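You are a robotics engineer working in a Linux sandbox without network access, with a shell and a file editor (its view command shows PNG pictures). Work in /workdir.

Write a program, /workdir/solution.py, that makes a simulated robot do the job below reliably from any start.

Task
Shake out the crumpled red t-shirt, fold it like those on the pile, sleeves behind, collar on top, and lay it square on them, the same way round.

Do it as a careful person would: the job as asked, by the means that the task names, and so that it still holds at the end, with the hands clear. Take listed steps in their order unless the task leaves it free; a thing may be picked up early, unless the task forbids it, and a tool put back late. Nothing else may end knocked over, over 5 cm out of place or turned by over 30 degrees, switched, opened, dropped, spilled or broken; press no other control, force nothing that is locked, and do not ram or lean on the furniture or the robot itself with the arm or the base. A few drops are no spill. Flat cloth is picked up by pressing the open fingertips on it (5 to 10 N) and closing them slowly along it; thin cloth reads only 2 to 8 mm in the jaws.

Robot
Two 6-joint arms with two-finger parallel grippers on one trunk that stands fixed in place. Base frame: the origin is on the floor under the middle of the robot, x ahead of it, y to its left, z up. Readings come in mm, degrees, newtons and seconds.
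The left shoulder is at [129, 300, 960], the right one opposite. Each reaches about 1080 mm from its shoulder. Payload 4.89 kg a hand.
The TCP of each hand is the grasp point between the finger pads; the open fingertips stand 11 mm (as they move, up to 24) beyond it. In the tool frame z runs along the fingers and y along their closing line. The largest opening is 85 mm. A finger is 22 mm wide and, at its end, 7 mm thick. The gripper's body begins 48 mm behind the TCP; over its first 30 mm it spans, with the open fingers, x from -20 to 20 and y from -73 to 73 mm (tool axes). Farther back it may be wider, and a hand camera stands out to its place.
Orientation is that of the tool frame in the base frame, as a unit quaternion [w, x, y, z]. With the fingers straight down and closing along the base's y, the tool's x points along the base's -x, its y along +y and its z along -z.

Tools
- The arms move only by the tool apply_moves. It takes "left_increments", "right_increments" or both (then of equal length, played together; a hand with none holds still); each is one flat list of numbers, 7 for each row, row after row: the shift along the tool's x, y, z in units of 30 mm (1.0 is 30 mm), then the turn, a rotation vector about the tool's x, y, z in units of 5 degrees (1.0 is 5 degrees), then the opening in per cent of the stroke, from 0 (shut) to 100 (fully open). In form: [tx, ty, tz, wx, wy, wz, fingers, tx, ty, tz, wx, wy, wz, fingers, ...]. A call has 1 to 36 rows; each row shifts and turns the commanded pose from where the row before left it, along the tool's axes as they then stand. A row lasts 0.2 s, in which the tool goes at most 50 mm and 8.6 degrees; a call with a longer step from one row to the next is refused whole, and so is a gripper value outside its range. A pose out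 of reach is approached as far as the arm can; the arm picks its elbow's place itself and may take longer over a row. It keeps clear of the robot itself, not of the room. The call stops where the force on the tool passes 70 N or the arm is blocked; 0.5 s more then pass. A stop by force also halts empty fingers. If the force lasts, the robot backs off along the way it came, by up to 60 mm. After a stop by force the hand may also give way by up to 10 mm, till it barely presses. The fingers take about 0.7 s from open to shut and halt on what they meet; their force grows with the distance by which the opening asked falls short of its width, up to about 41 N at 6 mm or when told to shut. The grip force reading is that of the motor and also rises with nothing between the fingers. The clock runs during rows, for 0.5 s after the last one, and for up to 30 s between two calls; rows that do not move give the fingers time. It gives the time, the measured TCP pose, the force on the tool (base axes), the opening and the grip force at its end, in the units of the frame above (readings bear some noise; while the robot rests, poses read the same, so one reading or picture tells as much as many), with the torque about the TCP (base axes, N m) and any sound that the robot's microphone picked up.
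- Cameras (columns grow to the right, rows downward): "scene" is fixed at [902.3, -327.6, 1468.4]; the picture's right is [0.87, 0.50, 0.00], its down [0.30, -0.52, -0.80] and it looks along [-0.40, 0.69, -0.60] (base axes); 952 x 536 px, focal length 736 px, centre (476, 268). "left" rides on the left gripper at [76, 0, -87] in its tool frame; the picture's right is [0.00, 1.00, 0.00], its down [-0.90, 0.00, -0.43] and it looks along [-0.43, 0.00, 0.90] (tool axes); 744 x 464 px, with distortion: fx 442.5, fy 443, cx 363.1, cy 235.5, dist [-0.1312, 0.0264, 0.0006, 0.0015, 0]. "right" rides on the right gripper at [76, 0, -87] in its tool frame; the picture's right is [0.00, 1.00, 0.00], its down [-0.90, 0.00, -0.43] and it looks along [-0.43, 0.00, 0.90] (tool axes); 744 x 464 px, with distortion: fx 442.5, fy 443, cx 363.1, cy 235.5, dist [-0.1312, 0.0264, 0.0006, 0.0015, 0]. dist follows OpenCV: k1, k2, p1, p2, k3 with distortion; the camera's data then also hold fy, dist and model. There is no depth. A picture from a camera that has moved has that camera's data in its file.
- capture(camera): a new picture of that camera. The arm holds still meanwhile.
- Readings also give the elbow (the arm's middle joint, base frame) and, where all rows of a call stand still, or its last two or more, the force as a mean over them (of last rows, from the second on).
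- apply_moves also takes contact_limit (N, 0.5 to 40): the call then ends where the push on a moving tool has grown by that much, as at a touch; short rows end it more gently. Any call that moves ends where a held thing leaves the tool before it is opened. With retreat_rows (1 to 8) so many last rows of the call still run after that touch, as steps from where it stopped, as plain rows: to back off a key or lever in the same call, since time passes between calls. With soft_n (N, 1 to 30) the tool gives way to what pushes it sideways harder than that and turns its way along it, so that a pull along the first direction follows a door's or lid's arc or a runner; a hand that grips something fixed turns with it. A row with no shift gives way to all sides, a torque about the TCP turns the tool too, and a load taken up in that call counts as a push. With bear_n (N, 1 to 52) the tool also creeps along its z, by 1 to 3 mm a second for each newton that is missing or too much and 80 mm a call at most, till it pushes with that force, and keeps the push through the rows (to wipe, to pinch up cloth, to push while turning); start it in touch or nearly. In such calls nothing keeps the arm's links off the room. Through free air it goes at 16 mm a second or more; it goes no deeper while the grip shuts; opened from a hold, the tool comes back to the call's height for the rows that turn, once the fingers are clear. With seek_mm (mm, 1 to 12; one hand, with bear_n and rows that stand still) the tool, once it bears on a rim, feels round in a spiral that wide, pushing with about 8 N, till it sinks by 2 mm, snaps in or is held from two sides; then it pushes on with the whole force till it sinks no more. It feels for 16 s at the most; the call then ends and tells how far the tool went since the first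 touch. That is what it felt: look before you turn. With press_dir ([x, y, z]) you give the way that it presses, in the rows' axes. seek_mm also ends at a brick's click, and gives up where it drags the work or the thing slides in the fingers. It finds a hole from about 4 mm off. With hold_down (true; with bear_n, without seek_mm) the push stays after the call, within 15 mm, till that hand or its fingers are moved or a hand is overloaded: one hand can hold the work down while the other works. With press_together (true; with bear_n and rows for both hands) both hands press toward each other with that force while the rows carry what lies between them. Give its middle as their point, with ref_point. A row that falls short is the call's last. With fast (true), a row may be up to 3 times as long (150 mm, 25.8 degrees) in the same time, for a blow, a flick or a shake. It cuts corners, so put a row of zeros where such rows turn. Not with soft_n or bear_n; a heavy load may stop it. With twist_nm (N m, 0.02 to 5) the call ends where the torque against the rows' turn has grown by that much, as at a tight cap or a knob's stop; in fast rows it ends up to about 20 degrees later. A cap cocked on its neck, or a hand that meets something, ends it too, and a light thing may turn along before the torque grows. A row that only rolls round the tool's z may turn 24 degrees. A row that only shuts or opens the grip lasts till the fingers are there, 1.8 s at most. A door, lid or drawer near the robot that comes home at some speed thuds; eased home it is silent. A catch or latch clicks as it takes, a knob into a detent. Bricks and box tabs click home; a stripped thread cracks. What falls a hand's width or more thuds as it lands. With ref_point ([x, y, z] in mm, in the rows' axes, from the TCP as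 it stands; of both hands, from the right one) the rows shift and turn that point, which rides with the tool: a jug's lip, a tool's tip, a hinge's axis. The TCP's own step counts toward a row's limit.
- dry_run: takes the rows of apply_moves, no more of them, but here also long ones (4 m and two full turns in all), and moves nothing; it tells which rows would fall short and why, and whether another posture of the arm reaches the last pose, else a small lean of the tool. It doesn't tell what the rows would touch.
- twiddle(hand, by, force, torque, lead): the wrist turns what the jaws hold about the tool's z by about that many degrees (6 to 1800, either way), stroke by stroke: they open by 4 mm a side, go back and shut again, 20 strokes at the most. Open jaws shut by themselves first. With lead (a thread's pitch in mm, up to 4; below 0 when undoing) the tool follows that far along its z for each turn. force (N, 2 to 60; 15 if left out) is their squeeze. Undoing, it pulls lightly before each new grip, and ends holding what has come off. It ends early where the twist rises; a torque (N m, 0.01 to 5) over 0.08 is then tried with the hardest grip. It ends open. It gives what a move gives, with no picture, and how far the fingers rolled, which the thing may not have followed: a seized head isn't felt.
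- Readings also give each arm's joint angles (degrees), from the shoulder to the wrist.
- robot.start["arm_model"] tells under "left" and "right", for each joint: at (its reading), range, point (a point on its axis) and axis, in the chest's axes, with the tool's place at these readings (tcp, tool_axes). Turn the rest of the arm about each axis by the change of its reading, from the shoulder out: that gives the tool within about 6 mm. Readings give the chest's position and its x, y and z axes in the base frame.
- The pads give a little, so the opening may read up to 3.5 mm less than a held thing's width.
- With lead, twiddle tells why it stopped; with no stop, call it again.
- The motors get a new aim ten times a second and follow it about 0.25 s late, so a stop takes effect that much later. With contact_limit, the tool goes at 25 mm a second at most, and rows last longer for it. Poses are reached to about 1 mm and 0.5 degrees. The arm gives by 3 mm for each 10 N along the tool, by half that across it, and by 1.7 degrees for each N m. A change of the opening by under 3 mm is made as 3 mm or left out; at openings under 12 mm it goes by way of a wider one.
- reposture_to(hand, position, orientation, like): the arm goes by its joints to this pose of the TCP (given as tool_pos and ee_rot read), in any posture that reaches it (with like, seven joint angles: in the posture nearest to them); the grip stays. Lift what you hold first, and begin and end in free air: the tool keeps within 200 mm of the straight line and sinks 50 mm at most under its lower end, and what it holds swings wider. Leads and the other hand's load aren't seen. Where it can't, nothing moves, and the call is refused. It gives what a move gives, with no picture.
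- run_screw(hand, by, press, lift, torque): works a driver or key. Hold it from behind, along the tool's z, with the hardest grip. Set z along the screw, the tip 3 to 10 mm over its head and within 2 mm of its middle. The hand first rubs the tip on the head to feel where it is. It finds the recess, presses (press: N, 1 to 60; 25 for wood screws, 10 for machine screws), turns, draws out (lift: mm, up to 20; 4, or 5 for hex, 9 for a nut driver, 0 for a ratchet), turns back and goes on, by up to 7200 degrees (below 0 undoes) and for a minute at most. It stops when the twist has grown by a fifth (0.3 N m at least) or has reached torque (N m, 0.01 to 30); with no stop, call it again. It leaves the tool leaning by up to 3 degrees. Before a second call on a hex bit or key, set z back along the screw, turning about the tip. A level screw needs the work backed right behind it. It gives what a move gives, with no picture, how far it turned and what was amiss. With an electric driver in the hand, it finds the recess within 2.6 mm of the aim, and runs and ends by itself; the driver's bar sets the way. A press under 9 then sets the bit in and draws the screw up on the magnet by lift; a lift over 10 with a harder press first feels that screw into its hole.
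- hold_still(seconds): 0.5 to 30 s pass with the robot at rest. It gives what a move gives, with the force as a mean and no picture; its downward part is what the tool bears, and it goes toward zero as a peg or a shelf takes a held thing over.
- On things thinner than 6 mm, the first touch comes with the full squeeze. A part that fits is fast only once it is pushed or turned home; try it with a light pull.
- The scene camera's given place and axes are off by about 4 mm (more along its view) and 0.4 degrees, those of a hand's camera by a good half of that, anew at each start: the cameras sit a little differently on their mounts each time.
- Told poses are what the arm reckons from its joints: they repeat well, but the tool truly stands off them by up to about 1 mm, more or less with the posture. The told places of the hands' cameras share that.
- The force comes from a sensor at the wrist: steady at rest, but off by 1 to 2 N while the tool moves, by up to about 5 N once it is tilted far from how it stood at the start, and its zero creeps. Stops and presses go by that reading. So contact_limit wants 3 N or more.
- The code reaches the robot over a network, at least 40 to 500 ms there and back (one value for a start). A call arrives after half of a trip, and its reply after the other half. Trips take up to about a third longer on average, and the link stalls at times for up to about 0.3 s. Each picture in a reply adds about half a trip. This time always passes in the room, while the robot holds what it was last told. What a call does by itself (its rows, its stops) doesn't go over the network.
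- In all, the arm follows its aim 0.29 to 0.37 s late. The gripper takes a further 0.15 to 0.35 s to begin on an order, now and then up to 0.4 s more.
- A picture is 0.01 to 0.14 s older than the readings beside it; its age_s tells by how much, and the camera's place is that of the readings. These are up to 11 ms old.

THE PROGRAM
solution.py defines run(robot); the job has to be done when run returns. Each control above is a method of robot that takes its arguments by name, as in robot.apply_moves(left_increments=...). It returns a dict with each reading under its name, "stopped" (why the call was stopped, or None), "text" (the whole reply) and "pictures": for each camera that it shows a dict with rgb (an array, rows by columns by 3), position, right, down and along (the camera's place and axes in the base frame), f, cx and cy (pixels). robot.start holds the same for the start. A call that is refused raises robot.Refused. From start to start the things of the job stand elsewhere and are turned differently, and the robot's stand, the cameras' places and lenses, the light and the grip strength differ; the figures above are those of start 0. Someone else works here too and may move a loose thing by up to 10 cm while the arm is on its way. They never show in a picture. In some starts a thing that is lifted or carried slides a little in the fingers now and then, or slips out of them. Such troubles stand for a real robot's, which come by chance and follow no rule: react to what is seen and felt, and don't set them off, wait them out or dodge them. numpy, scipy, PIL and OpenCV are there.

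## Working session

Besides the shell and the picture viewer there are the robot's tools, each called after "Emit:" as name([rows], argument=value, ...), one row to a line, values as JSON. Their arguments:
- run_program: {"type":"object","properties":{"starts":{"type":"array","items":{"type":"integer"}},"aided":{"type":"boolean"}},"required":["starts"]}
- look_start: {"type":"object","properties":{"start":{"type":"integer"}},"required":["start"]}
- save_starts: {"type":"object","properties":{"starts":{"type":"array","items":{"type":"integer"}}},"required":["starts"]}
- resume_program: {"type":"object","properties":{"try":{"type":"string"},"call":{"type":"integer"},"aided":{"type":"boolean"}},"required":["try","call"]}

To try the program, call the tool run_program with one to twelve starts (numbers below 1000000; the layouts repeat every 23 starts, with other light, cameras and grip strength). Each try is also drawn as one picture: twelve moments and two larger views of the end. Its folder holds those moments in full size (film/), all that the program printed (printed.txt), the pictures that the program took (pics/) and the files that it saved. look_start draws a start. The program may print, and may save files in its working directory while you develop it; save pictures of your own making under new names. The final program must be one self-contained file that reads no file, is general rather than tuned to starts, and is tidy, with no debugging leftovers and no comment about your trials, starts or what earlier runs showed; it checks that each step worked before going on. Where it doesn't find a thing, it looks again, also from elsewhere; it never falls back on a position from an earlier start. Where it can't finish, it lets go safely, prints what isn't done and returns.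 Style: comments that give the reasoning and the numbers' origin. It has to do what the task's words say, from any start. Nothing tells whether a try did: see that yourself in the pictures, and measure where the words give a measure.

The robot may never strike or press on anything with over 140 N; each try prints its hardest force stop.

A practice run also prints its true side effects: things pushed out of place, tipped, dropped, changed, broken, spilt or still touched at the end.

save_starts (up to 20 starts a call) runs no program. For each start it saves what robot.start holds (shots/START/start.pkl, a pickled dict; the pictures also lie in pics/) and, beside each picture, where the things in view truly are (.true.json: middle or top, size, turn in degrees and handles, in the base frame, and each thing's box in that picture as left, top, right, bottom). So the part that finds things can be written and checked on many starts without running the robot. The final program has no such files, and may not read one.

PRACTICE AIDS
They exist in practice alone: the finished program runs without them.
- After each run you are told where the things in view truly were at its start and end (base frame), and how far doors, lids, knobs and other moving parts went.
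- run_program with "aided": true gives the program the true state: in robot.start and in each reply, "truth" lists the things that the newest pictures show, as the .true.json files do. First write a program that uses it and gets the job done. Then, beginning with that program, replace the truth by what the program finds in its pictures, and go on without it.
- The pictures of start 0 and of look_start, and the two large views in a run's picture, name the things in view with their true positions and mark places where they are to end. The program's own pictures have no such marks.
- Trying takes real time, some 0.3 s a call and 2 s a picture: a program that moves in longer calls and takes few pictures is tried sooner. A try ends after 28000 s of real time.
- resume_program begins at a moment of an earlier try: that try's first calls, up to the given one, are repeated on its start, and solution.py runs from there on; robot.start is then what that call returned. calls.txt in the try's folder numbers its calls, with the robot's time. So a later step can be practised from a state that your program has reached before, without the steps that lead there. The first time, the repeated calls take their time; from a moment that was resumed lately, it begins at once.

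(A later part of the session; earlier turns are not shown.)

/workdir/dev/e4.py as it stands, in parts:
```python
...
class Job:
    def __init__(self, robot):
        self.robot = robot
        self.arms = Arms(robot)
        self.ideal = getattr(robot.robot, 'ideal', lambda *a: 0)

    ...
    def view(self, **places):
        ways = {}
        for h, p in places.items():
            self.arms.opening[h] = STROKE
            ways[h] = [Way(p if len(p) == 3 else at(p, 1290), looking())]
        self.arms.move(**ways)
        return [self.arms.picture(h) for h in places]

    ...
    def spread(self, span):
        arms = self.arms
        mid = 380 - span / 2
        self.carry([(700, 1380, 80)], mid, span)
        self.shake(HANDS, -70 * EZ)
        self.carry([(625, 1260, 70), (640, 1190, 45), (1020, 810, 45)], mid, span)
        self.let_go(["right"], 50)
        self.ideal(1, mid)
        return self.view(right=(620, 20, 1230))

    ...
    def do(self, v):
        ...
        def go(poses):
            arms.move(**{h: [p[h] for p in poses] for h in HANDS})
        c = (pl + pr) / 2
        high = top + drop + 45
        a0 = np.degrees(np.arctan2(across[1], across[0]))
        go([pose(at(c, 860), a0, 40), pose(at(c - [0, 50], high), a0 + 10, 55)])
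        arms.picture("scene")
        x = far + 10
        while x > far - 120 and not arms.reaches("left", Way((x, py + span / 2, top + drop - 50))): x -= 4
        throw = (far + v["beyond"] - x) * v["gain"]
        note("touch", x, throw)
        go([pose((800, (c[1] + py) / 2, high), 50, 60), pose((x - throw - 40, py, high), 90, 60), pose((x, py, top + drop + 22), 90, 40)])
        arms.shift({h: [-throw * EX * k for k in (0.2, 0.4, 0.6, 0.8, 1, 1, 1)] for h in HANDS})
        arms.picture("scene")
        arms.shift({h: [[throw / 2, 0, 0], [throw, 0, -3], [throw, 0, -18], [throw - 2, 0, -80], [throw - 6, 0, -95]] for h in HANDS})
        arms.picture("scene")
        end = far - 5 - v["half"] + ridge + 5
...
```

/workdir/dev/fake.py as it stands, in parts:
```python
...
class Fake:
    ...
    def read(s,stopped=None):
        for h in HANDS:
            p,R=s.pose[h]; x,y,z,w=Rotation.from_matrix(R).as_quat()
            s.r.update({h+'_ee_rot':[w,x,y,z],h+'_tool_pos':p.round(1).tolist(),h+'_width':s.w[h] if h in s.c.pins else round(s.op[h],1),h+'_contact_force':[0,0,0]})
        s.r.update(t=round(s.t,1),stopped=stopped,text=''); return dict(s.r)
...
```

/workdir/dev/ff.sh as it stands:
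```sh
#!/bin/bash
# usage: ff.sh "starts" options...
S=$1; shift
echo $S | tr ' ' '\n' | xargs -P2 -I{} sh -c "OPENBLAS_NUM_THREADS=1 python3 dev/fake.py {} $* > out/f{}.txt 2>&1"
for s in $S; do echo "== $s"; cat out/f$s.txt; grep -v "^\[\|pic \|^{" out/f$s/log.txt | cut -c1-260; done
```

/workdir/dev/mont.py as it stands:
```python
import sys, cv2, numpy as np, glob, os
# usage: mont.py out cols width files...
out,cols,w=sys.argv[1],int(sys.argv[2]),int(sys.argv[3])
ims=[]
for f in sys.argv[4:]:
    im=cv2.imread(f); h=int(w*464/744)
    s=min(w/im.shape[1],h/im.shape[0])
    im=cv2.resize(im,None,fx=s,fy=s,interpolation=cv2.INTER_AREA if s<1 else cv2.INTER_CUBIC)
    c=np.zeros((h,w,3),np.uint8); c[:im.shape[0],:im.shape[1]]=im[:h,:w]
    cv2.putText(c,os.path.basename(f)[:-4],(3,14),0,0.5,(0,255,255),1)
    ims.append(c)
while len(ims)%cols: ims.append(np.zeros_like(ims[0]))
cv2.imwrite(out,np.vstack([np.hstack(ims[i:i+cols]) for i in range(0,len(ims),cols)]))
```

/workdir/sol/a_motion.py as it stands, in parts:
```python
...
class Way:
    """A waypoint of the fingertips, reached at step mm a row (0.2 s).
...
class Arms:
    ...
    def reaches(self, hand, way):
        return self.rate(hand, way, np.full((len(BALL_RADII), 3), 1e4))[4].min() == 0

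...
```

```bash
cd /workdir; python3 - <<'E'
s=open('dev/e4.py').read()
s=s.replace('''not arms.reaches("left", Way((x, py + span / 2, top + drop - 50)))''','''not all(arms.reaches("left", Way((x, py + span / 2, top + drop + dz))) for dz in (22, -70))''')
open('dev/e4.py','w').write(s)
E
cat sol/a_motion.py sol/b_vision.py dev/log.py dev/e4.py > solution.py; dev/ff.sh "20 1" | grep -i "warn\|fault\|touch\|start\|error"
```

```text
  WARN call 39 right tip [817. -87. 738.] j=[ 14.  59.  57.   0.  -0. -77.] slack=99 gap=404
start 20: t=118 real=57 x [-193.  133.] y [-180.  152.] neck [126. -12.  12.]
touch 948.0 123.6
  WARN call 39 left tip [817. 609. 738.] j=[ 24.  53.  70.   0.  -0. -65.] slack=147 gap=394
start 1: t=119 real=59 x [-190.  120.] y [-151.  154.] neck [32.  8. 12.]
touch 1014.0 46.8
```

Emit:
run_program(starts=[0,1,3,7,8,20], aided=true)

```text
start 0: the program ran to its end; ended at 45 s after 16 calls; force stops 0; side effects: work shirt is still touched; picture: runs/010_start0/film.png
truly, at the start (base frame, mm): red t-shirt middle [758.0, 295.0, 774.0], its own corners (two of the hem, then the upper outer ends) [[867.0, 195.0, 742.0], [879.0, 365.0, 742.0], [770.0, 276.0, 777.0], [700.0, 189.0, 789.0]], the middle of its top edge [769.0, 349.0, 802.0], 15% lying open; folded red t-shirt middle [851.0, -233.0, 769.0], turned -89.0 degrees; folded red t-shirt middle [857.0, -228.0, 749.0], turned -91.0 degrees
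truly, at the end (base frame, mm): red t-shirt middle [998.0, -11.0, 763.0], its own corners (two of the hem, then the upper outer ends) [[1037.0, 381.0, 801.0], [740.0, 129.0, 742.0], [900.0, -199.0, 795.0], [929.0, -99.0, 782.0]], the middle of its top edge [1066.0, -279.0, 752.0], 44% lying open; folded red t-shirt middle [851.0, -233.0, 769.0], turned -89.0 degrees

start 1: the program ran to its end; ended at 43 s after 16 calls; force stops 0; side effects: work shirt is still touched; picture: runs/010_start1/film.png
truly, at the start (base frame, mm): red t-shirt middle [773.0, 256.0, 774.0], its own corners (two of the hem, then the upper outer ends) [[853.0, 131.0, 742.0], [909.0, 291.0, 742.0], [780.0, 234.0, 777.0], [690.0, 169.0, 790.0]], the middle of its top edge [799.0, 305.0, 802.0], 15% lying open
truly, at the end (base frame, mm): red t-shirt middle [963.0, -10.0, 764.0], its own corners (two of the hem, then the upper outer ends) [[1040.0, 377.0, 807.0], [712.0, 194.0, 742.0], [813.0, -306.0, 790.0], [904.0, -95.0, 780.0]], the middle of its top edge [1060.0, -285.0, 772.0], 51% lying open; folded red t-shirt middle [851.0, -232.0, 769.0], turned -89.0 degrees; folded red t-shirt middle [857.0, -228.0, 749.0], turned -91.0 degrees

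start 3: the program ran to its end; ended at 47 s after 16 calls; force stops 0; side effects: work shirt is still touched; picture: runs/010_start3/film.png
truly, at the start (base frame, mm): red t-shirt middle [760.0, 278.0, 774.0], its own corners (two of the hem, then the upper outer ends) [[894.0, 215.0, 742.0], [856.0, 380.0, 742.0], [777.0, 263.0, 777.0], [736.0, 160.0, 790.0]], the middle of its top edge [755.0, 333.0, 802.0], 15% lying open
truly, at the end (base frame, mm): red t-shirt middle [977.0, -18.0, 771.0], its own corners (two of the hem, then the upper outer ends) [[1041.0, 382.0, 813.0], [789.0, 87.0, 742.0], [906.0, -230.0, 799.0], [814.0, -6.0, 741.0]], the middle of its top edge [982.0, -285.0, 781.0], 36% lying open; folded red t-shirt middle [851.0, -233.0, 769.0], turned -89.0 degrees; folded red t-shirt middle [857.0, -228.0, 749.0], turned -91.0 degrees

start 7: the program ran to its end; ended at 44 s after 16 calls; force stops 0; side effects: work shirt is still touched; picture: runs/010_start7/film.png
truly, at the start (base frame, mm): red t-shirt middle [799.0, 338.0, 774.0], its own corners (two of the hem, then the upper outer ends) [[861.0, 204.0, 742.0], [939.0, 355.0, 742.0], [803.0, 316.0, 777.0], [705.0, 264.0, 789.0]], the middle of its top edge [831.0, 384.0, 802.0], 15% lying open; folded red t-shirt middle [851.0, -133.0, 769.0], turned -89.0 degrees; folded red t-shirt middle [857.0, -128.0, 749.0], turned -91.0 degrees
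truly, at the end (base frame, mm): red t-shirt middle [1026.0, -20.0, 767.0], its own corners (two of the hem, then the upper outer ends) [[1042.0, 378.0, 813.0], [829.0, 70.0, 742.0], [1023.0, -340.0, 739.0], [961.0, -93.0, 781.0]], the middle of its top edge [1059.0, -280.0, 745.0], 31% lying open; folded red t-shirt middle [851.0, -133.0, 769.0], turned -89.0 degrees

start 8: the program ran to its end; ended at 40 s after 16 calls; force stops 0; side effects: work shirt is still touched; picture: runs/010_start8/film.png
truly, at the start (base frame, mm): red t-shirt middle [789.0, 181.0, 774.0], its own corners (two of the hem, then the upper outer ends) [[841.0, 43.0, 742.0], [930.0, 188.0, 742.0], [791.0, 159.0, 777.0], [690.0, 114.0, 790.0]], the middle of its top edge [824.0, 224.0, 802.0], 15% lying open; folded red t-shirt middle [851.0, -333.0, 769.0], turned -89.0 degrees
truly, at the end (base frame, mm): red t-shirt middle [998.0, -20.0, 762.0], its own corners (two of the hem, then the upper outer ends) [[1042.0, 378.0, 810.0], [748.0, 128.0, 742.0], [930.0, -332.0, 785.0], [967.0, -96.0, 741.0]], the middle of its top edge [1062.0, -280.0, 751.0], 41% lying open; folded red t-shirt middle [851.0, -333.0, 769.0], turned -89.0 degrees; folded red t-shirt middle [857.0, -328.0, 749.0], turned -91.0 degrees

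start 20: the program ran to its end; ended at 45 s after 16 calls; force stops 0; side effects: work shirt is still touched; picture: runs/010_start20/film.png
truly, at the start (base frame, mm): red t-shirt middle [743.0, 140.0, 774.0], its own corners (two of the hem, then the upper outer ends) [[845.0, 33.0, 742.0], [870.0, 201.0, 742.0], [754.0, 120.0, 777.0], [678.0, 39.0, 789.0]], the middle of its top edge [759.0, 193.0, 802.0], 15% lying open
truly, at the end (base frame, mm): red t-shirt middle [979.0, -10.0, 763.0], its own corners (two of the hem, then the upper outer ends) [[1041.0, 376.0, 805.0], [783.0, 101.0, 742.0], [937.0, -270.0, 785.0], [836.0, 0.0, 741.0]], the middle of its top edge [1004.0, -274.0, 781.0], 35% lying open; folded red t-shirt middle [851.0, -333.0, 769.0], turned -89.0 degrees; folded red t-shirt middle [857.0, -328.0, 749.0], turned -91.0 degrees
```

```bash
cd /workdir; tail -22 runs/010_start0/log.txt | cut -c1-200; for s in 0 1 3 7 8 20; do grep "pinch L\|take_low" runs/010_start$s/log.txt | cut -c1-140; done
```

```text
[7 t=21.5 r=421 n=8] hang/shake L [769,226,1627] 5.5 [-1,2,-1] R [453,-94,1258] 85.2 [2,-0,0] 
[8 t=24.9 r=467 n=11] take_low L [769,226,1628] 5.5 [-1,2,-1] R [790,221,959] 85.2 [3,0,0] 
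[9 t=29.3 r=526 n=2] take_low L [769,226,1628] 5.5 [-1,2,-1] R [790,222,960] 4.8 [2,-0,0] 
[10 t=32.9 r=619 n=12] spread/carry L [688,379,1400] 6.7 [0,-4,0] R [690,-264,1403] 5.3 [0,5,-1] 
[11 t=35.5 r=690 n=8] spread/shake L [687,380,1400] 6.7 [-0,-4,-0] R [690,-264,1403] 5.3 [0,5,-2] 
[12 t=41.0 r=829 n=21] spread/carry L [1011,380,834] 6.7 [0,-3,0] R [1011,-262,835] 5.3 [0,4,-1] 
[13 t=43.6 r=892 n=5] spread/let_go L [1011,381,833] 4.1 [-0,0,-0] R [992,-261,909] 49.9 [0,1,-1] 
Traceback (most recent call last):
  File "solution.py", line 691, in run
    Job(robot).do(v)
    ~~~~~~~~~~~~~^^^
  File "solution.py", line 540, in do
    border = outline(self.cloth(self.spread(span)))
                                ~~~~~~~~~~~^^^^^^
  File "solution.py", line 520, in spread
    self.ideal(1, mid)
    ~~~~~~~~~~^^^^^^^^
TypeError: Robot.__getattr__.<locals>.call() takes 0 positional arguments but 2 were given

  14 pic scene [[1037,381,801],[740,129,742],[900,-199,795],[929,-99,782]] [1066,-279,752] 0.44 841.0 [[973,-291,802],[1129,-262,749],[1042,379,814],[733,125,751]]
  15 pic left [[1037,381,801],[740,129,742],[900,-199,795],[929,-99,782]] [1066,-279,752] 0.44 840.0 [[973,-291,802],[1129,-262,749],[1042,379,814],[733,125,751]]
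  16 pic right [[1037,381,801],[740,129,742],[900,-199,795],[929,-99,782]] [1066,-279,752] 0.44 840.0 [[973,-291,802],[1129,-262,749],[1042,379,814],[733,125,751]]
[4 t=5.8 r=19 n=6] pinch L [849,193,792] 42.5 [0,0,1] R [631,-200,1314] 85.2 [0,-0,0] 
[5 t=13.4 r=196 n=5] pinch L [850,193,769] 5.5 [-0,1,6] R [630,-200,1314] 85.2 [0,0,0] 
[8 t=24.9 r=467 n=11] take_low L [769,226,1628] 5.5 [-1,2,-1] R [790,221,959] 85.2 [3,0,0] 
[9 t=29.3 r=526 n=2] take_low L [769,226,1628] 5.5 [-1,2,-1] R [790,222,960] 4.8 [2,-0,0] 
[4 t=4.2 r=15 n=6] pinch L [835,133,792] 42.0 [0,-0,0] R [630,-201,1314] 85.2 [-0,0,-0] 
[5 t=7.4 r=101 n=5] pinch L [835,132,768] 4.0 [0,0,3] R [630,-200,1313] 85.2 [0,0,-0] 
[8 t=18.0 r=395 n=11] take_low L [768,226,1628] 4.0 [1,-0,-2] R [790,221,940] 85.2 [-0,1,-1] 
[9 t=28.8 r=566 n=2] take_low L [768,226,1628] 4.0 [1,0,-2] R [791,221,940] 6.0 [-0,1,-1] 
[4 t=4.3 r=16 n=6] pinch L [878,208,792] 42.4 [-0,0,1] R [630,-200,1314] 85.2 [0,-0,0] 
[5 t=12.0 r=199 n=5] pinch L [879,208,768] 6.8 [-0,0,4] R [630,-200,1313] 85.2 [0,0,0] 
[8 t=22.4 r=455 n=11] take_low L [769,227,1629] 6.4 [-0,0,-2] R [790,221,980] 85.2 [0,1,0] 
[9 t=33.1 r=622 n=2] take_low L [769,227,1629] 6.4 [-0,0,-2] R [791,221,980] 6.4 [0,0,0] 
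[4 t=5.0 r=16 n=6] pinch L [843,208,792] 41.6 [-0,-1,0] R [630,-199,1314] 85.1 [0,0,0] 
[5 t=8.5 r=107 n=5] pinch L [844,209,768] 4.4 [0,0,3] R [630,-200,1314] 85.1 [0,0,-0] 
[8 t=20.2 r=417 n=11] take_low L [768,226,1629] 4.4 [-2,0,-1] R [791,221,961] 85.1 [-6,1,-1] 
[9 t=29.1 r=563 n=2] take_low L [768,226,1629] 4.4 [-2,0,-1] R [791,221,960] 5.5 [-6,1,-1] 
[4 t=4.4 r=17 n=6] pinch L [824,49,792] 42.4 [-0,-0,1] R [630,-200,1314] 85.3 [0,1,1] 
[5 t=7.5 r=97 n=5] pinch L [825,49,769] 4.1 [-0,-0,6] R [630,-200,1314] 85.3 [1,0,1] 
[8 t=18.4 r=384 n=11] take_low L [768,226,1628] 4.1 [1,-0,-0] R [789,220,939] 85.3 [-4,3,2] 
[9 t=25.4 r=494 n=2] take_low L [768,226,1628] 4.1 [1,-0,-1] R [791,221,940] 5.1 [-4,3,2] 
[4 t=4.9 r=18 n=6] pinch L [827,32,792] 42.5 [0,-1,-0] R [629,-199,1315] 85.3 [1,0,-1] 
[5 t=12.0 r=200 n=5] pinch L [827,32,768] 5.8 [0,0,2] R [629,-199,1315] 85.3 [0,-0,0] 
[8 t=23.9 r=474 n=11] take_low L [768,226,1628] 5.0 [3,-2,3] R [790,220,960] 85.3 [-1,1,1] 
[9 t=31.0 r=577 n=2] take_low L [768,226,1628] 5.0 [2,-3,3] R [790,221,960] 4.7 [-1,-0,0] 
```

```bash
cd /workdir; python3 - <<'E'
s=open('dev/e4.py').read()
s=s.replace("getattr(robot.robot, 'ideal', lambda *a: 0)","robot.robot.ideal if type(robot.robot).__name__ == 'Fake' else (lambda *a: 0)")
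s=s.replace("mid = 380 - span / 2","mid = self.pile[1] + 630 - span / 2")
s=s.replace("self.view(right=(620, 20, 1230))","self.view(right=(620, self.pile[1] + 260, 1230))")
open('dev/e4.py','w').write(s)
E
cat sol/a_motion.py sol/b_vision.py dev/log.py dev/e4.py > solution.py; dev/ff.sh "20 7" | grep -i "warn\|fault\|touch\|start\|error"
```

```text
  WARN call 39 right tip [817. -87. 738.] j=[ 14.  59.  57.   0.  -0. -77.] slack=99 gap=404
start 20: t=119 real=46 x [-206.  139.] y [-194.  145.] neck [127.  -5.  12.]
touch 948.0 123.6
start 7: t=125 real=47 x [-188.  112.] y [-151.  175.] neck [ 77. -10.  12.]
touch 1038.0 15.0
```

Emit:
run_program(starts=[0,1,3,7,8,20], aided=true)

```text
start 0: the program ran to its end; ended at 119 s after 40 calls; force stops 0; side effects: none; picture: runs/011_start0/film.png
truly, at the start (base frame, mm): red t-shirt middle [758.0, 295.0, 774.0], its own corners (two of the hem, then the upper outer ends) [[867.0, 195.0, 742.0], [879.0, 365.0, 742.0], [770.0, 276.0, 777.0], [700.0, 189.0, 789.0]], the middle of its top edge [769.0, 349.0, 802.0], 15% lying open; folded red t-shirt middle [851.0, -233.0, 769.0], turned -89.0 degrees; folded red t-shirt middle [857.0, -228.0, 749.0], turned -91.0 degrees
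truly, at the end (base frame, mm): red t-shirt middle [926.0, 279.0, 750.0], its own corners (two of the hem, then the upper outer ends) [[882.0, 499.0, 755.0], [891.0, 565.0, 749.0], [627.0, 128.0, 743.0], [902.0, 172.0, 745.0]], the middle of its top edge [966.0, -36.0, 754.0], 57% lying open

start 1: the program ran to its end; ended at 56 s after 21 calls; force stops 0; side effects: work shirt is still touched; picture: runs/011_start1/film.png
truly, at the start (base frame, mm): red t-shirt middle [773.0, 256.0, 774.0], its own corners (two of the hem, then the upper outer ends) [[853.0, 131.0, 742.0], [909.0, 291.0, 742.0], [780.0, 234.0, 777.0], [690.0, 169.0, 790.0]], the middle of its top edge [799.0, 305.0, 802.0], 15% lying open
truly, at the end (base frame, mm): red t-shirt middle [740.0, 371.0, 1058.0], its own corners (two of the hem, then the upper outer ends) [[768.0, 363.0, 1511.0], [706.0, 303.0, 1094.0], [716.0, 410.0, 741.0], [790.0, 343.0, 950.0]], the middle of its top edge [744.0, 319.0, 796.0], 5% lying open

start 3: the program ran to its end; ended at 110 s after 40 calls; force stops 0; side effects: none; picture: runs/011_start3/film.png
truly, at the start (base frame, mm): red t-shirt middle [760.0, 278.0, 774.0], its own corners (two of the hem, then the upper outer ends) [[894.0, 215.0, 742.0], [856.0, 380.0, 742.0], [777.0, 263.0, 777.0], [736.0, 160.0, 790.0]], the middle of its top edge [755.0, 333.0, 802.0], 15% lying open
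truly, at the end (base frame, mm): red t-shirt middle [917.0, 289.0, 749.0], its own corners (two of the hem, then the upper outer ends) [[931.0, 582.0, 788.0], [883.0, 587.0, 742.0], [605.0, 145.0, 744.0], [894.0, 177.0, 745.0]], the middle of its top edge [940.0, -25.0, 754.0], 61% lying open

start 7: the program ran to its end; ended at 180 s after 63 calls; force stops 0; side effects: none; picture: runs/011_start7/film.png
truly, at the start (base frame, mm): red t-shirt middle [799.0, 338.0, 774.0], its own corners (two of the hem, then the upper outer ends) [[861.0, 204.0, 742.0], [939.0, 355.0, 742.0], [803.0, 316.0, 777.0], [705.0, 264.0, 789.0]], the middle of its top edge [831.0, 384.0, 802.0], 15% lying open; folded red t-shirt middle [851.0, -133.0, 769.0], turned -89.0 degrees; folded red t-shirt middle [857.0, -128.0, 749.0], turned -91.0 degrees
truly, at the end (base frame, mm): red t-shirt middle [855.0, -120.0, 805.0], its own corners (two of the hem, then the upper outer ends) [[922.0, -81.0, 781.0], [760.0, -240.0, 792.0], [916.0, -135.0, 780.0], [687.0, -239.0, 786.0]], the middle of its top edge [1005.0, -119.0, 788.0], 20% lying open; folded red t-shirt middle [851.0, -133.0, 769.0], turned -89.0 degrees; folded red t-shirt middle [857.0, -128.0, 749.0], turned -91.0 degrees

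start 8: the program ran to its end; ended at 111 s after 42 calls; force stops 0; side effects: work shirt is still touched; picture: runs/011_start8/film.png
truly, at the start (base frame, mm): red t-shirt middle [789.0, 181.0, 774.0], its own corners (two of the hem, then the upper outer ends) [[841.0, 43.0, 742.0], [930.0, 188.0, 742.0], [791.0, 159.0, 777.0], [690.0, 114.0, 790.0]], the middle of its top edge [824.0, 224.0, 802.0], 15% lying open; folded red t-shirt middle [851.0, -333.0, 769.0], turned -89.0 degrees
truly, at the end (base frame, mm): red t-shirt middle [930.0, 170.0, 748.0], its own corners (two of the hem, then the upper outer ends) [[896.0, 402.0, 754.0], [791.0, 513.0, 742.0], [654.0, -22.0, 744.0], [884.0, 95.0, 749.0]], the middle of its top edge [985.0, -154.0, 754.0], 60% lying open; folded red t-shirt middle [857.0, -328.0, 749.0], turned -91.0 degrees; folded red t-shirt middle [851.0, -333.0, 769.0], turned -89.0 degrees

start 20: the program ran to its end; ended at 103 s after 40 calls; force stops 0; side effects: none; picture: runs/011_start20/film.png
truly, at the start (base frame, mm): red t-shirt middle [743.0, 140.0, 774.0], its own corners (two of the hem, then the upper outer ends) [[845.0, 33.0, 742.0], [870.0, 201.0, 742.0], [754.0, 120.0, 777.0], [678.0, 39.0, 789.0]], the middle of its top edge [759.0, 193.0, 802.0], 15% lying open
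truly, at the end (base frame, mm): red t-shirt middle [914.0, 173.0, 750.0], its own corners (two of the hem, then the upper outer ends) [[945.0, 517.0, 742.0], [884.0, 399.0, 742.0], [608.0, 19.0, 744.0], [894.0, 64.0, 754.0]], the middle of its top edge [930.0, -125.0, 752.0], 56% lying open
```

```bash
cd /workdir; for s in 0 1 3 8 20; do echo == $s; grep -v "pic \|view\|shake\|let_go\|^  File\|^    " runs/011_start$s/log.txt | tail -n +5 | cut -c1-130 | grep "pinch L\|^[^\[]"; done; echo; cat runs/011_start7/log.txt | cut -c1-210 | tail -n +20; for s in 0 1 3 7 8 20; do ls runs/011_start$s/pics/*.png | xargs -n1 basename | tail -n +6| tr '\n' ' '; echo; done
```

```text
== 0
B [739,150] 98.2906683735232 [747,156,742] dist 375.1963187758857
[16 t=47.1 r=750 n=5] pinch L [1011,400,833] 4.1 [0,-0,-0] R [766,147,792] 42.5 [0,0,0] 
   pinch right [771,146,768] z [17,-2,-98] x [-98,11,-17]
[17 t=54.8 r=886 n=5] pinch L [1011,400,833] 4.1 [0,-0,-0] R [767,147,769] 1.7 [0,-0,2] 
taut 424.17354095243485
neck [649,205] [632,221,742] edge [654,318] [88,-47,0]
[26 t=78.8 r=1258 n=5] pinch L [994,398,1113] 4.1 [-0,0,-0] R [661,309,793] 42.5 [0,0,0] 
   pinch right [665,312,768] z [11,13,-98] x [-63,-76,-17]
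[27 t=90.6 r=1407 n=5] pinch L [993,398,1113] 4.1 [-0,0,-0] R [662,308,770] 3.1 [0,-1,1] 
taut 667.3685419006067
side [705,262] 114.77985779319366 [891,565,749] up [47,-88] length 272.0 wobble 69.84436234297807
Traceback (most recent call last):
<run_path>.Setback: side
== 1
B [738,148] 109.15665693299931 [749,156,742] dist 375.23480372771775
[16 t=44.9 r=736 n=5] pinch L [1011,397,834] 4.0 [1,-1,-0] R [765,145,793] 50.0 [-0,0,0] 
   pinch right [770,144,768] z [17,-2,-98] x [-98,11,-17]
[17 t=51.5 r=811 n=5] pinch L [1011,396,834] 4.0 [0,-1,-1] R [765,144,769] 1.6 [-0,-0,0] 
Traceback (most recent call last):
<run_path>.Setback: the cloth slipped out of the right hand
== 3
B [750,149] 117.28804739018844 [762,149,742] dist 367.71788621854813
[16 t=49.4 r=803 n=5] pinch L [1010,401,834] 4.4 [0,-1,-0] R [784,147,793] 42.4 [0,-1,1] 
   pinch right [788,145,768] z [17,-2,-98] x [-98,12,-17]
[17 t=56.5 r=968 n=5] pinch L [1011,401,834] 4.4 [0,-1,-0] R [784,147,769] 6.4 [-0,-0,1] 
taut 395.0523260495881
neck [705,178] [684,168,742] edge [711,290] [92,-39,0]
[26 t=77.3 r=1285 n=6] pinch L [994,389,1113] 4.4 [1,-0,-1] R [726,273,790] 42.4 [0,-0,0] 
   pinch right [728,283,768] z [16,30,-94] x [-45,-83,-34]
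[27 t=84.5 r=1373 n=5] pinch L [994,389,1113] 4.4 [1,-0,-1] R [726,273,769] 4.4 [0,0,2] 
taut 656.5890993932055
side [685,279] 112.56849736098489 [883,587,742] up [42,-91] length 272.0 wobble 69.16679101588439
Traceback (most recent call last):
<run_path>.Setback: side
== 8
B [758,13] 111.8565428932888 [751,12,747] dist 387.0566408705943
[16 t=46.9 r=766 n=5] pinch L [1012,297,833] 3.2 [0,-1,-0] R [794,9,793] 48.1 [-1,0,1] 
   pinch right [794,8,768] z [0,0,-100] x [-99,13,-0]
[17 t=50.7 r=804 n=5] pinch L [1012,296,833] 3.2 [-0,-1,-0] R [794,9,768] 1.6 [0,-0,1] 
taut 431.9894165144556
neck [637,73] [618,96,743] edge [633,172] [76,-65,0]
[26 t=72.4 r=1122 n=5] pinch L [994,300,1114] 3.2 [-0,-0,0] R [645,157,790] 42.4 [1,-0,1] 
   pinch right [645,162,768] z [0,0,-100] x [-61,-79,-0]
[27 t=75.6 r=1163 n=5] pinch L [994,299,1114] 3.2 [-0,-0,0] R [646,157,766] 2.7 [0,-0,3] 
taut 685.0717473284094
side [785,514] 95.28072510213158 [791,513,742] up [-1,-100] length 636.0 wobble 5.677012116531921
[38 t=103.0 r=1433 n=9] pinch L [860,497,793] 41.6 [0,0,1] R [851,-102,792] 42.1 [-0,-0,0] 
   pinch left [860,498,768] z [3,17,-98] x [-16,-97,-17]
   pinch right [854,-102,768] z [0,0,-100] x [-1,-100,-0]
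[39 t=110.8 r=1477 n=5] pinch L [860,497,770] 0.0 [-0,-0,0] R [851,-102,767] 2.4 [0,0,1] 
Traceback (most recent call last):
<run_path>.Setback: the cloth slipped out of the left hand
== 20
B [733,36] 93.91878224402551 [748,42,742] dist 388.12486352270946
[16 t=47.8 r=793 n=5] pinch L [1012,296,834] 4.0 [0,-1,1] R [764,38,792] 42.5 [-0,0,0] 
   pinch right [765,38,768] z [0,0,-100] x [-100,-5,-0]
[17 t=50.5 r=841 n=5] pinch L [1012,296,834] 4.0 [1,-1,1] R [764,38,767] 2.2 [0,0,2] 
taut 398.22912232006126
neck [644,73] [628,71,742] edge [651,185] [89,-45,0]
[26 t=69.9 r=1145 n=5] pinch L [994,285,1112] 4.0 [0,-1,1] R [662,179,792] 42.1 [0,-0,1] 
   pinch right [662,179,768] z [0,0,-100] x [-50,-87,-0]
[27 t=81.4 r=1279 n=5] pinch L [994,285,1112] 4.0 [0,-1,1] R [662,178,767] 2.5 [0,-0,2] 
taut 650.6784564118054
side [947,515] 80.88476518089706 [884,399,742] up [-84,-54] length 362.0 wobble 40.29270908719198
Traceback (most recent call last):
<run_path>.Setback: side

[16 t=57.6 r=901 n=5] pinch L [1011,500,833] 4.4 [-1,-1,1] R [738,277,789] 42.1 [-1,1,-0] 
   pinch right [750,278,768] z [50,0,-87] x [-87,-0,-50]
[17 t=65.4 r=1027 n=5] pinch L [1011,500,833] 4.4 [-0,0,0] R [738,277,769] 2.1 [-1,0,1] 
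[18 t=69.3 r=1093 n=14]  L [730,381,1517] 4.4 [-1,-2,1] R [730,14,1512] 2.1 [-4,3,-2] 
[19 t=71.8 r=1123 n=20] tighten L [732,396,1516] 4.8 [-1,-5,1] R [7300e+02,-1000e+00,1512e+03] 2.1 [-4,6,-2] stopped in row 9 (left hand): the force on the tool changed by as much as was asked; the commanded po
taut 390.1544607618072
[20 t=72.9 r=1137 n=1] carry L [731,390,1516] 4.8 [-1,-3,0] R [730,4,1513] 2.1 [-4,5,-2] 
[21 t=75.4 r=1175 n=8] shake L [731,390,1515] 4.8 [-1,-4,1] R [731,4,1513] 2.1 [-4,5,-2] 
[22 t=80.0 r=1239 n=18] carry L [992,394,1114] 4.8 [-1,-4,1] R [985,8,1110] 2.1 [-4,6,-1] 
[23 t=81.9 r=1271 n=5] let_go L [992,395,1113] 4.4 [-1,-0,0] R [9420e+02,-1000e+00,1171e+03] 40.0 [-2,1,-1] 
[24 t=83.9 r=1295 n=5] view L [992,396,1113] 4.4 [-1,-0,1] R [581,160,1105] 85.1 [0,0,0] 
  25 pic right [[1026,394,1095],[989,232,766],[834,0,785],[843,397,741]] [657,195,743] 0.36 1112.0 [[834,0,785],[1026,394,1095],[787,442,753],[658,143,751]]
neck [683,198] [657,195,743] edge [715,345] [83,-56,0]
[26 t=86.4 r=1326 n=5] pinch L [992,395,1113] 4.4 [-1,0,0] R [718,329,789] 42.1 [-2,1,0] 
   pinch right [725,339,768] z [33,38,-87] x [-57,-65,-50]
[27 t=94.3 r=1407 n=5] pinch L [992,396,1113] 4.4 [-0,-0,0] R [719,329,770] 2.8 [-1,1,0] 
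[28 t=98.1 r=1439 n=14]  L [724,691,1461] 4.4 [-0,-2,0] R [727,124,1366] 2.8 [-2,3,-1] 
[29 t=100.9 r=1459 n=20] tighten L [725,716,1466] 4.4 [-1,-5,0] R [726,100,1363] 2.8 [-2,5,-1] stopped in row 10 (left hand): the force on the tool changed by as much as was asked; the commanded pose now lies o
taut 618.5005115044471
[30 t=102.0 r=1467 n=1] carry L [726,713,1444] 4.4 [-1,-4,1] R [726,101,1390] 2.8 [-3,5,-1] 
[31 t=104.5 r=1485 n=8] shake L [725,712,1442] 4.4 [-1,-4,0] R [726,102,1390] 2.8 [-3,4,-1] 
  32 pic scene [[760,727,1429],[784,647,1100],[768,228,891],[698,238,1242]] [685,95,1235] 0.14 1445.0 [[763,130,1376],[760,727,1429],[718,723,1406],[668,99,1157]]
[33 t=111.1 r=1541 n=26] carry L [1004,722,930] 4.4 [-1,-5,1] R [996,98,872] 2.8 [-4,6,-1] 
[34 t=114.3 r=1562 n=5] let_go L [975,714,1003] 40.5 [-1,-0,1] R [951,71,922] 40.0 [-3,1,-1] 
[35 t=116.8 r=1564 n=6] view L [669,585,1292] 85.1 [0,-0,0] R [655,178,1223] 85.1 [-1,1,-1] 
  36 pic left [[926,741,756],[877,676,742],[594,237,745],[936,262,745]] [932,98,748] 0.55 785.0 [[971,86,745],[1059,702,757],[937,757,750],[580,258,737]]
  37 pic right [[926,741,756],[877,676,742],[594,237,745],[936,262,745]] [932,98,748] 0.55 785.0 [[971,86,745],[1059,702,757],[937,757,750],[580,258,737]]
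side [860,697] 111.8281162266128 [877,676,742] up [-38,-93] length 638.0 wobble 11.57979226934939
[38 t=120.2 r=1571 n=8] pinch L [933,732,792] 36.1 [-0,-1,1] R [713,183,792] 36.1 [0,0,0] 
   pinch left [934,735,768] z [7,16,-98] x [-42,-89,-17]
   pinch right [712,189,768] z [0,0,-100] x [-41,-91,-0]
[39 t=128.5 r=1625 n=5] pinch L [933,732,768] 3.7 [-1,0,4] R [713,183,767] 4.8 [0,0,4] 
[40 t=132.3 r=1664 n=14]  L [787,691,1346] 1.6 [-0,-0,0] R [782,96,1341] 4.4 [-2,2,-2] 
[41 t=134.0 r=1675 n=4] shake L [787,691,1346] 1.6 [-0,-1,0] R [781,96,1342] 4.4 [-2,1,-2] 
  42 pic scene [[798,696,1327],[781,473,891],[780,72,1215],[841,383,841]] [837,111,1098] 0.16 1336.0 [[780,72,1215],[852,78,1170],[802,696,1313],[798,696,1327]]
[43 t=141.1 r=1733 n=28] carry L [634,693,775] 1.6 [-0,-1,1] R [633,91,777] 3.9 [-1,1,-0] 
[44 t=143.0 r=1748 n=5] let_go L [596,685,850] 29.7 [-1,-0,1] R [595,85,852] 29.9 [-2,1,-1] 
[45 t=145.8 r=1751 n=9] view L [648,525,1292] 85.1 [-0,0,0] R [636,102,1174] 85.1 [-0,-0,-1] 
  46 pic left [[669,697,759],[756,481,742],[716,85,743],[728,380,743]] [872,93,742] 0.34 797.0 [[865,85,742],[887,617,752],[669,697,759],[643,76,743]]
  47 pic right [[669,697,759],[756,481,742],[716,85,743],[728,380,743]] [872,93,742] 0.34 797.0 [[865,85,742],[887,617,752],[669,697,759],[643,76,743]]
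strip [644,50] [938,688] [[654,670,684,700,718,734,750,770,774,764,756,748,734,724,726,754,750,740,748,768,784,786,756,732,716,698,684],[892,914,920,920,922,926,930,936,936,936,936,934,932,930,926,922,918,916,9
length 627.9410257676952 width 202.0 middle [823,412]
[48 t=149.4 r=1760 n=8] pinch L [904,414,790] 40.0 [-0,-0,1] R [737,393,781] 40.0 [-2,1,-0] 
   pinch left [903,413,768] z [0,-0,-100] x [-100,1,-0]
   pinch right [752,404,766] z [63,43,-65] x [-53,-37,-76]
[49 t=157.0 r=1831 n=5] pinch L [905,414,769] 4.8 [1,1,10] R [737,393,766] 3.2 [-2,1,0] 
[50 t=159.8 r=1860 n=9] go L [896,381,1188] 1.6 [-0,0,-1] R [744,326,1176] 2.8 [-3,1,-0] 
  51 pic scene [[845,479,821],[709,377,1091],[838,287,745],[725,340,1161]] [843,388,819] 0.09 1176.0 [[768,222,746],[928,393,1054],[852,478,861],[709,390,1093]]
touch 1036.0 15.0
[52 t=164.7 r=1907 n=16] go L [1014,-42,1150] 1.6 [-2,-0,0] R [1017,-211,1161] 2.3 [-3,1,-1] 
[53 t=167.0 r=1926 n=7]  L [1000,-42,1151] 1.6 [-1,0,-1] R [1003,-211,1161] 2.3 [-2,1,-1] 
  54 pic scene [[923,-77,790],[994,-243,1063],[918,-137,785],[1005,-236,1146]] [1015,-125,792] 0.08 1154.0 [[994,-243,1063],[1081,-124,987],[1015,2,771],[916,-147,790]]
[55 t=169.2 r=1948 n=5]  L [1009,-42,1056] 1.6 [-2,-0,1] R [1012,-211,1066] 2.3 [-3,1,-1] 
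  56 pic scene [[939,-83,783],[1003,-243,967],[919,-137,786],[1014,-236,1051]] [1026,-123,792] 0.09 1059.0 [[1003,-243,967],[1102,-51,812],[1014,3,774],[916,-159,790]]
[57 t=173.5 r=1994 n=15] go L [663,-47,811] 1.6 [-1,-0,1] R [669,-212,823] 2.3 [-1,1,-1] 
  58 pic scene [[922,-81,781],[760,-239,794],[916,-135,780],[676,-231,797]] [1005,-119,788] 0.19 854.0 [[667,-227,805],[1009,-197,794],[1025,4,781],[676,-59,803]]
[59 t=175.9 r=2021 n=5] let_go L [611,-41,874] 29.7 [-1,-0,1] R [632,-225,896] 30.4 [-2,1,-1] 
[60 t=178.7 r=2024 n=8] view L [619,290,1222] 85.1 [0,-0,-0] R [699,-128,1175] 85.1 [-0,-0,0] 
  61 pic left [[922,-81,781],[760,-240,792],[916,-135,780],[687,-239,786]] [1005,-119,788] 0.2 855.0 [[676,-234,787],[1013,-197,792],[1025,4,780],[688,-58,812]]
  62 pic right [[922,-81,781],[760,-240,792],[916,-135,780],[687,-239,786]] [1005,-119,788] 0.2 855.0 [[676,-234,787],[1013,-197,792],[1025,4,780],[688,-58,812]]
  63 pic scene [[922,-81,781],[760,-240,792],[916,-135,780],[687,-239,786]] [1005,-119,788] 0.2 855.0 [[676,-234,787],[1013,-197,792],[1025,4,780],[688,-58,812]]
021_right.png 035_right.png 045_scene.png 051_left.png 052_right.png 053_scene.png 054_left.png 055_right.png 
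020_right.png 026_scene.png 027_left.png 028_right.png 
022_right.png 036_right.png 046_scene.png 052_left.png 053_right.png 054_scene.png 055_left.png 056_right.png 
022_right.png 035_right.png 045_scene.png 050_left.png 052_right.png 058_scene.png 063_left.png 064_right.png 069_scene.png 072_scene.png 074_scene.png 076_scene.png 079_left.png 080_right.png 081_scene.png 
020_right.png 034_right.png 043_scene.png 048_left.png 049_right.png 054_scene.png 055_left.png 056_right.png 
020_right.png 034_right.png 043_scene.png 048_left.png 049_right.png 050_scene.png 051_left.png 052_right.png 
```

```bash
cd /workdir; R=runs/011_start; python3 dev/mont.py out/a.png 3 640 ${R}0/pics/035_right.png ${R}0/pics/045_scene.png ${R}0/pics/051_left.png ${R}3/pics/036_right.png ${R}3/pics/046_scene.png ${R}3/pics/052_left.png ${R}7/pics/035_right.png ${R}7/pics/045_scene.png ${R}7/pics/050_left.png ${R}8/pics/034_right.png ${R}8/pics/043_scene.png ${R}8/pics/048_left.png ${R}20/pics/034_right.png ${R}20/pics/043_scene.png ${R}20/pics/048_left.png
```

```text
(no output)
```

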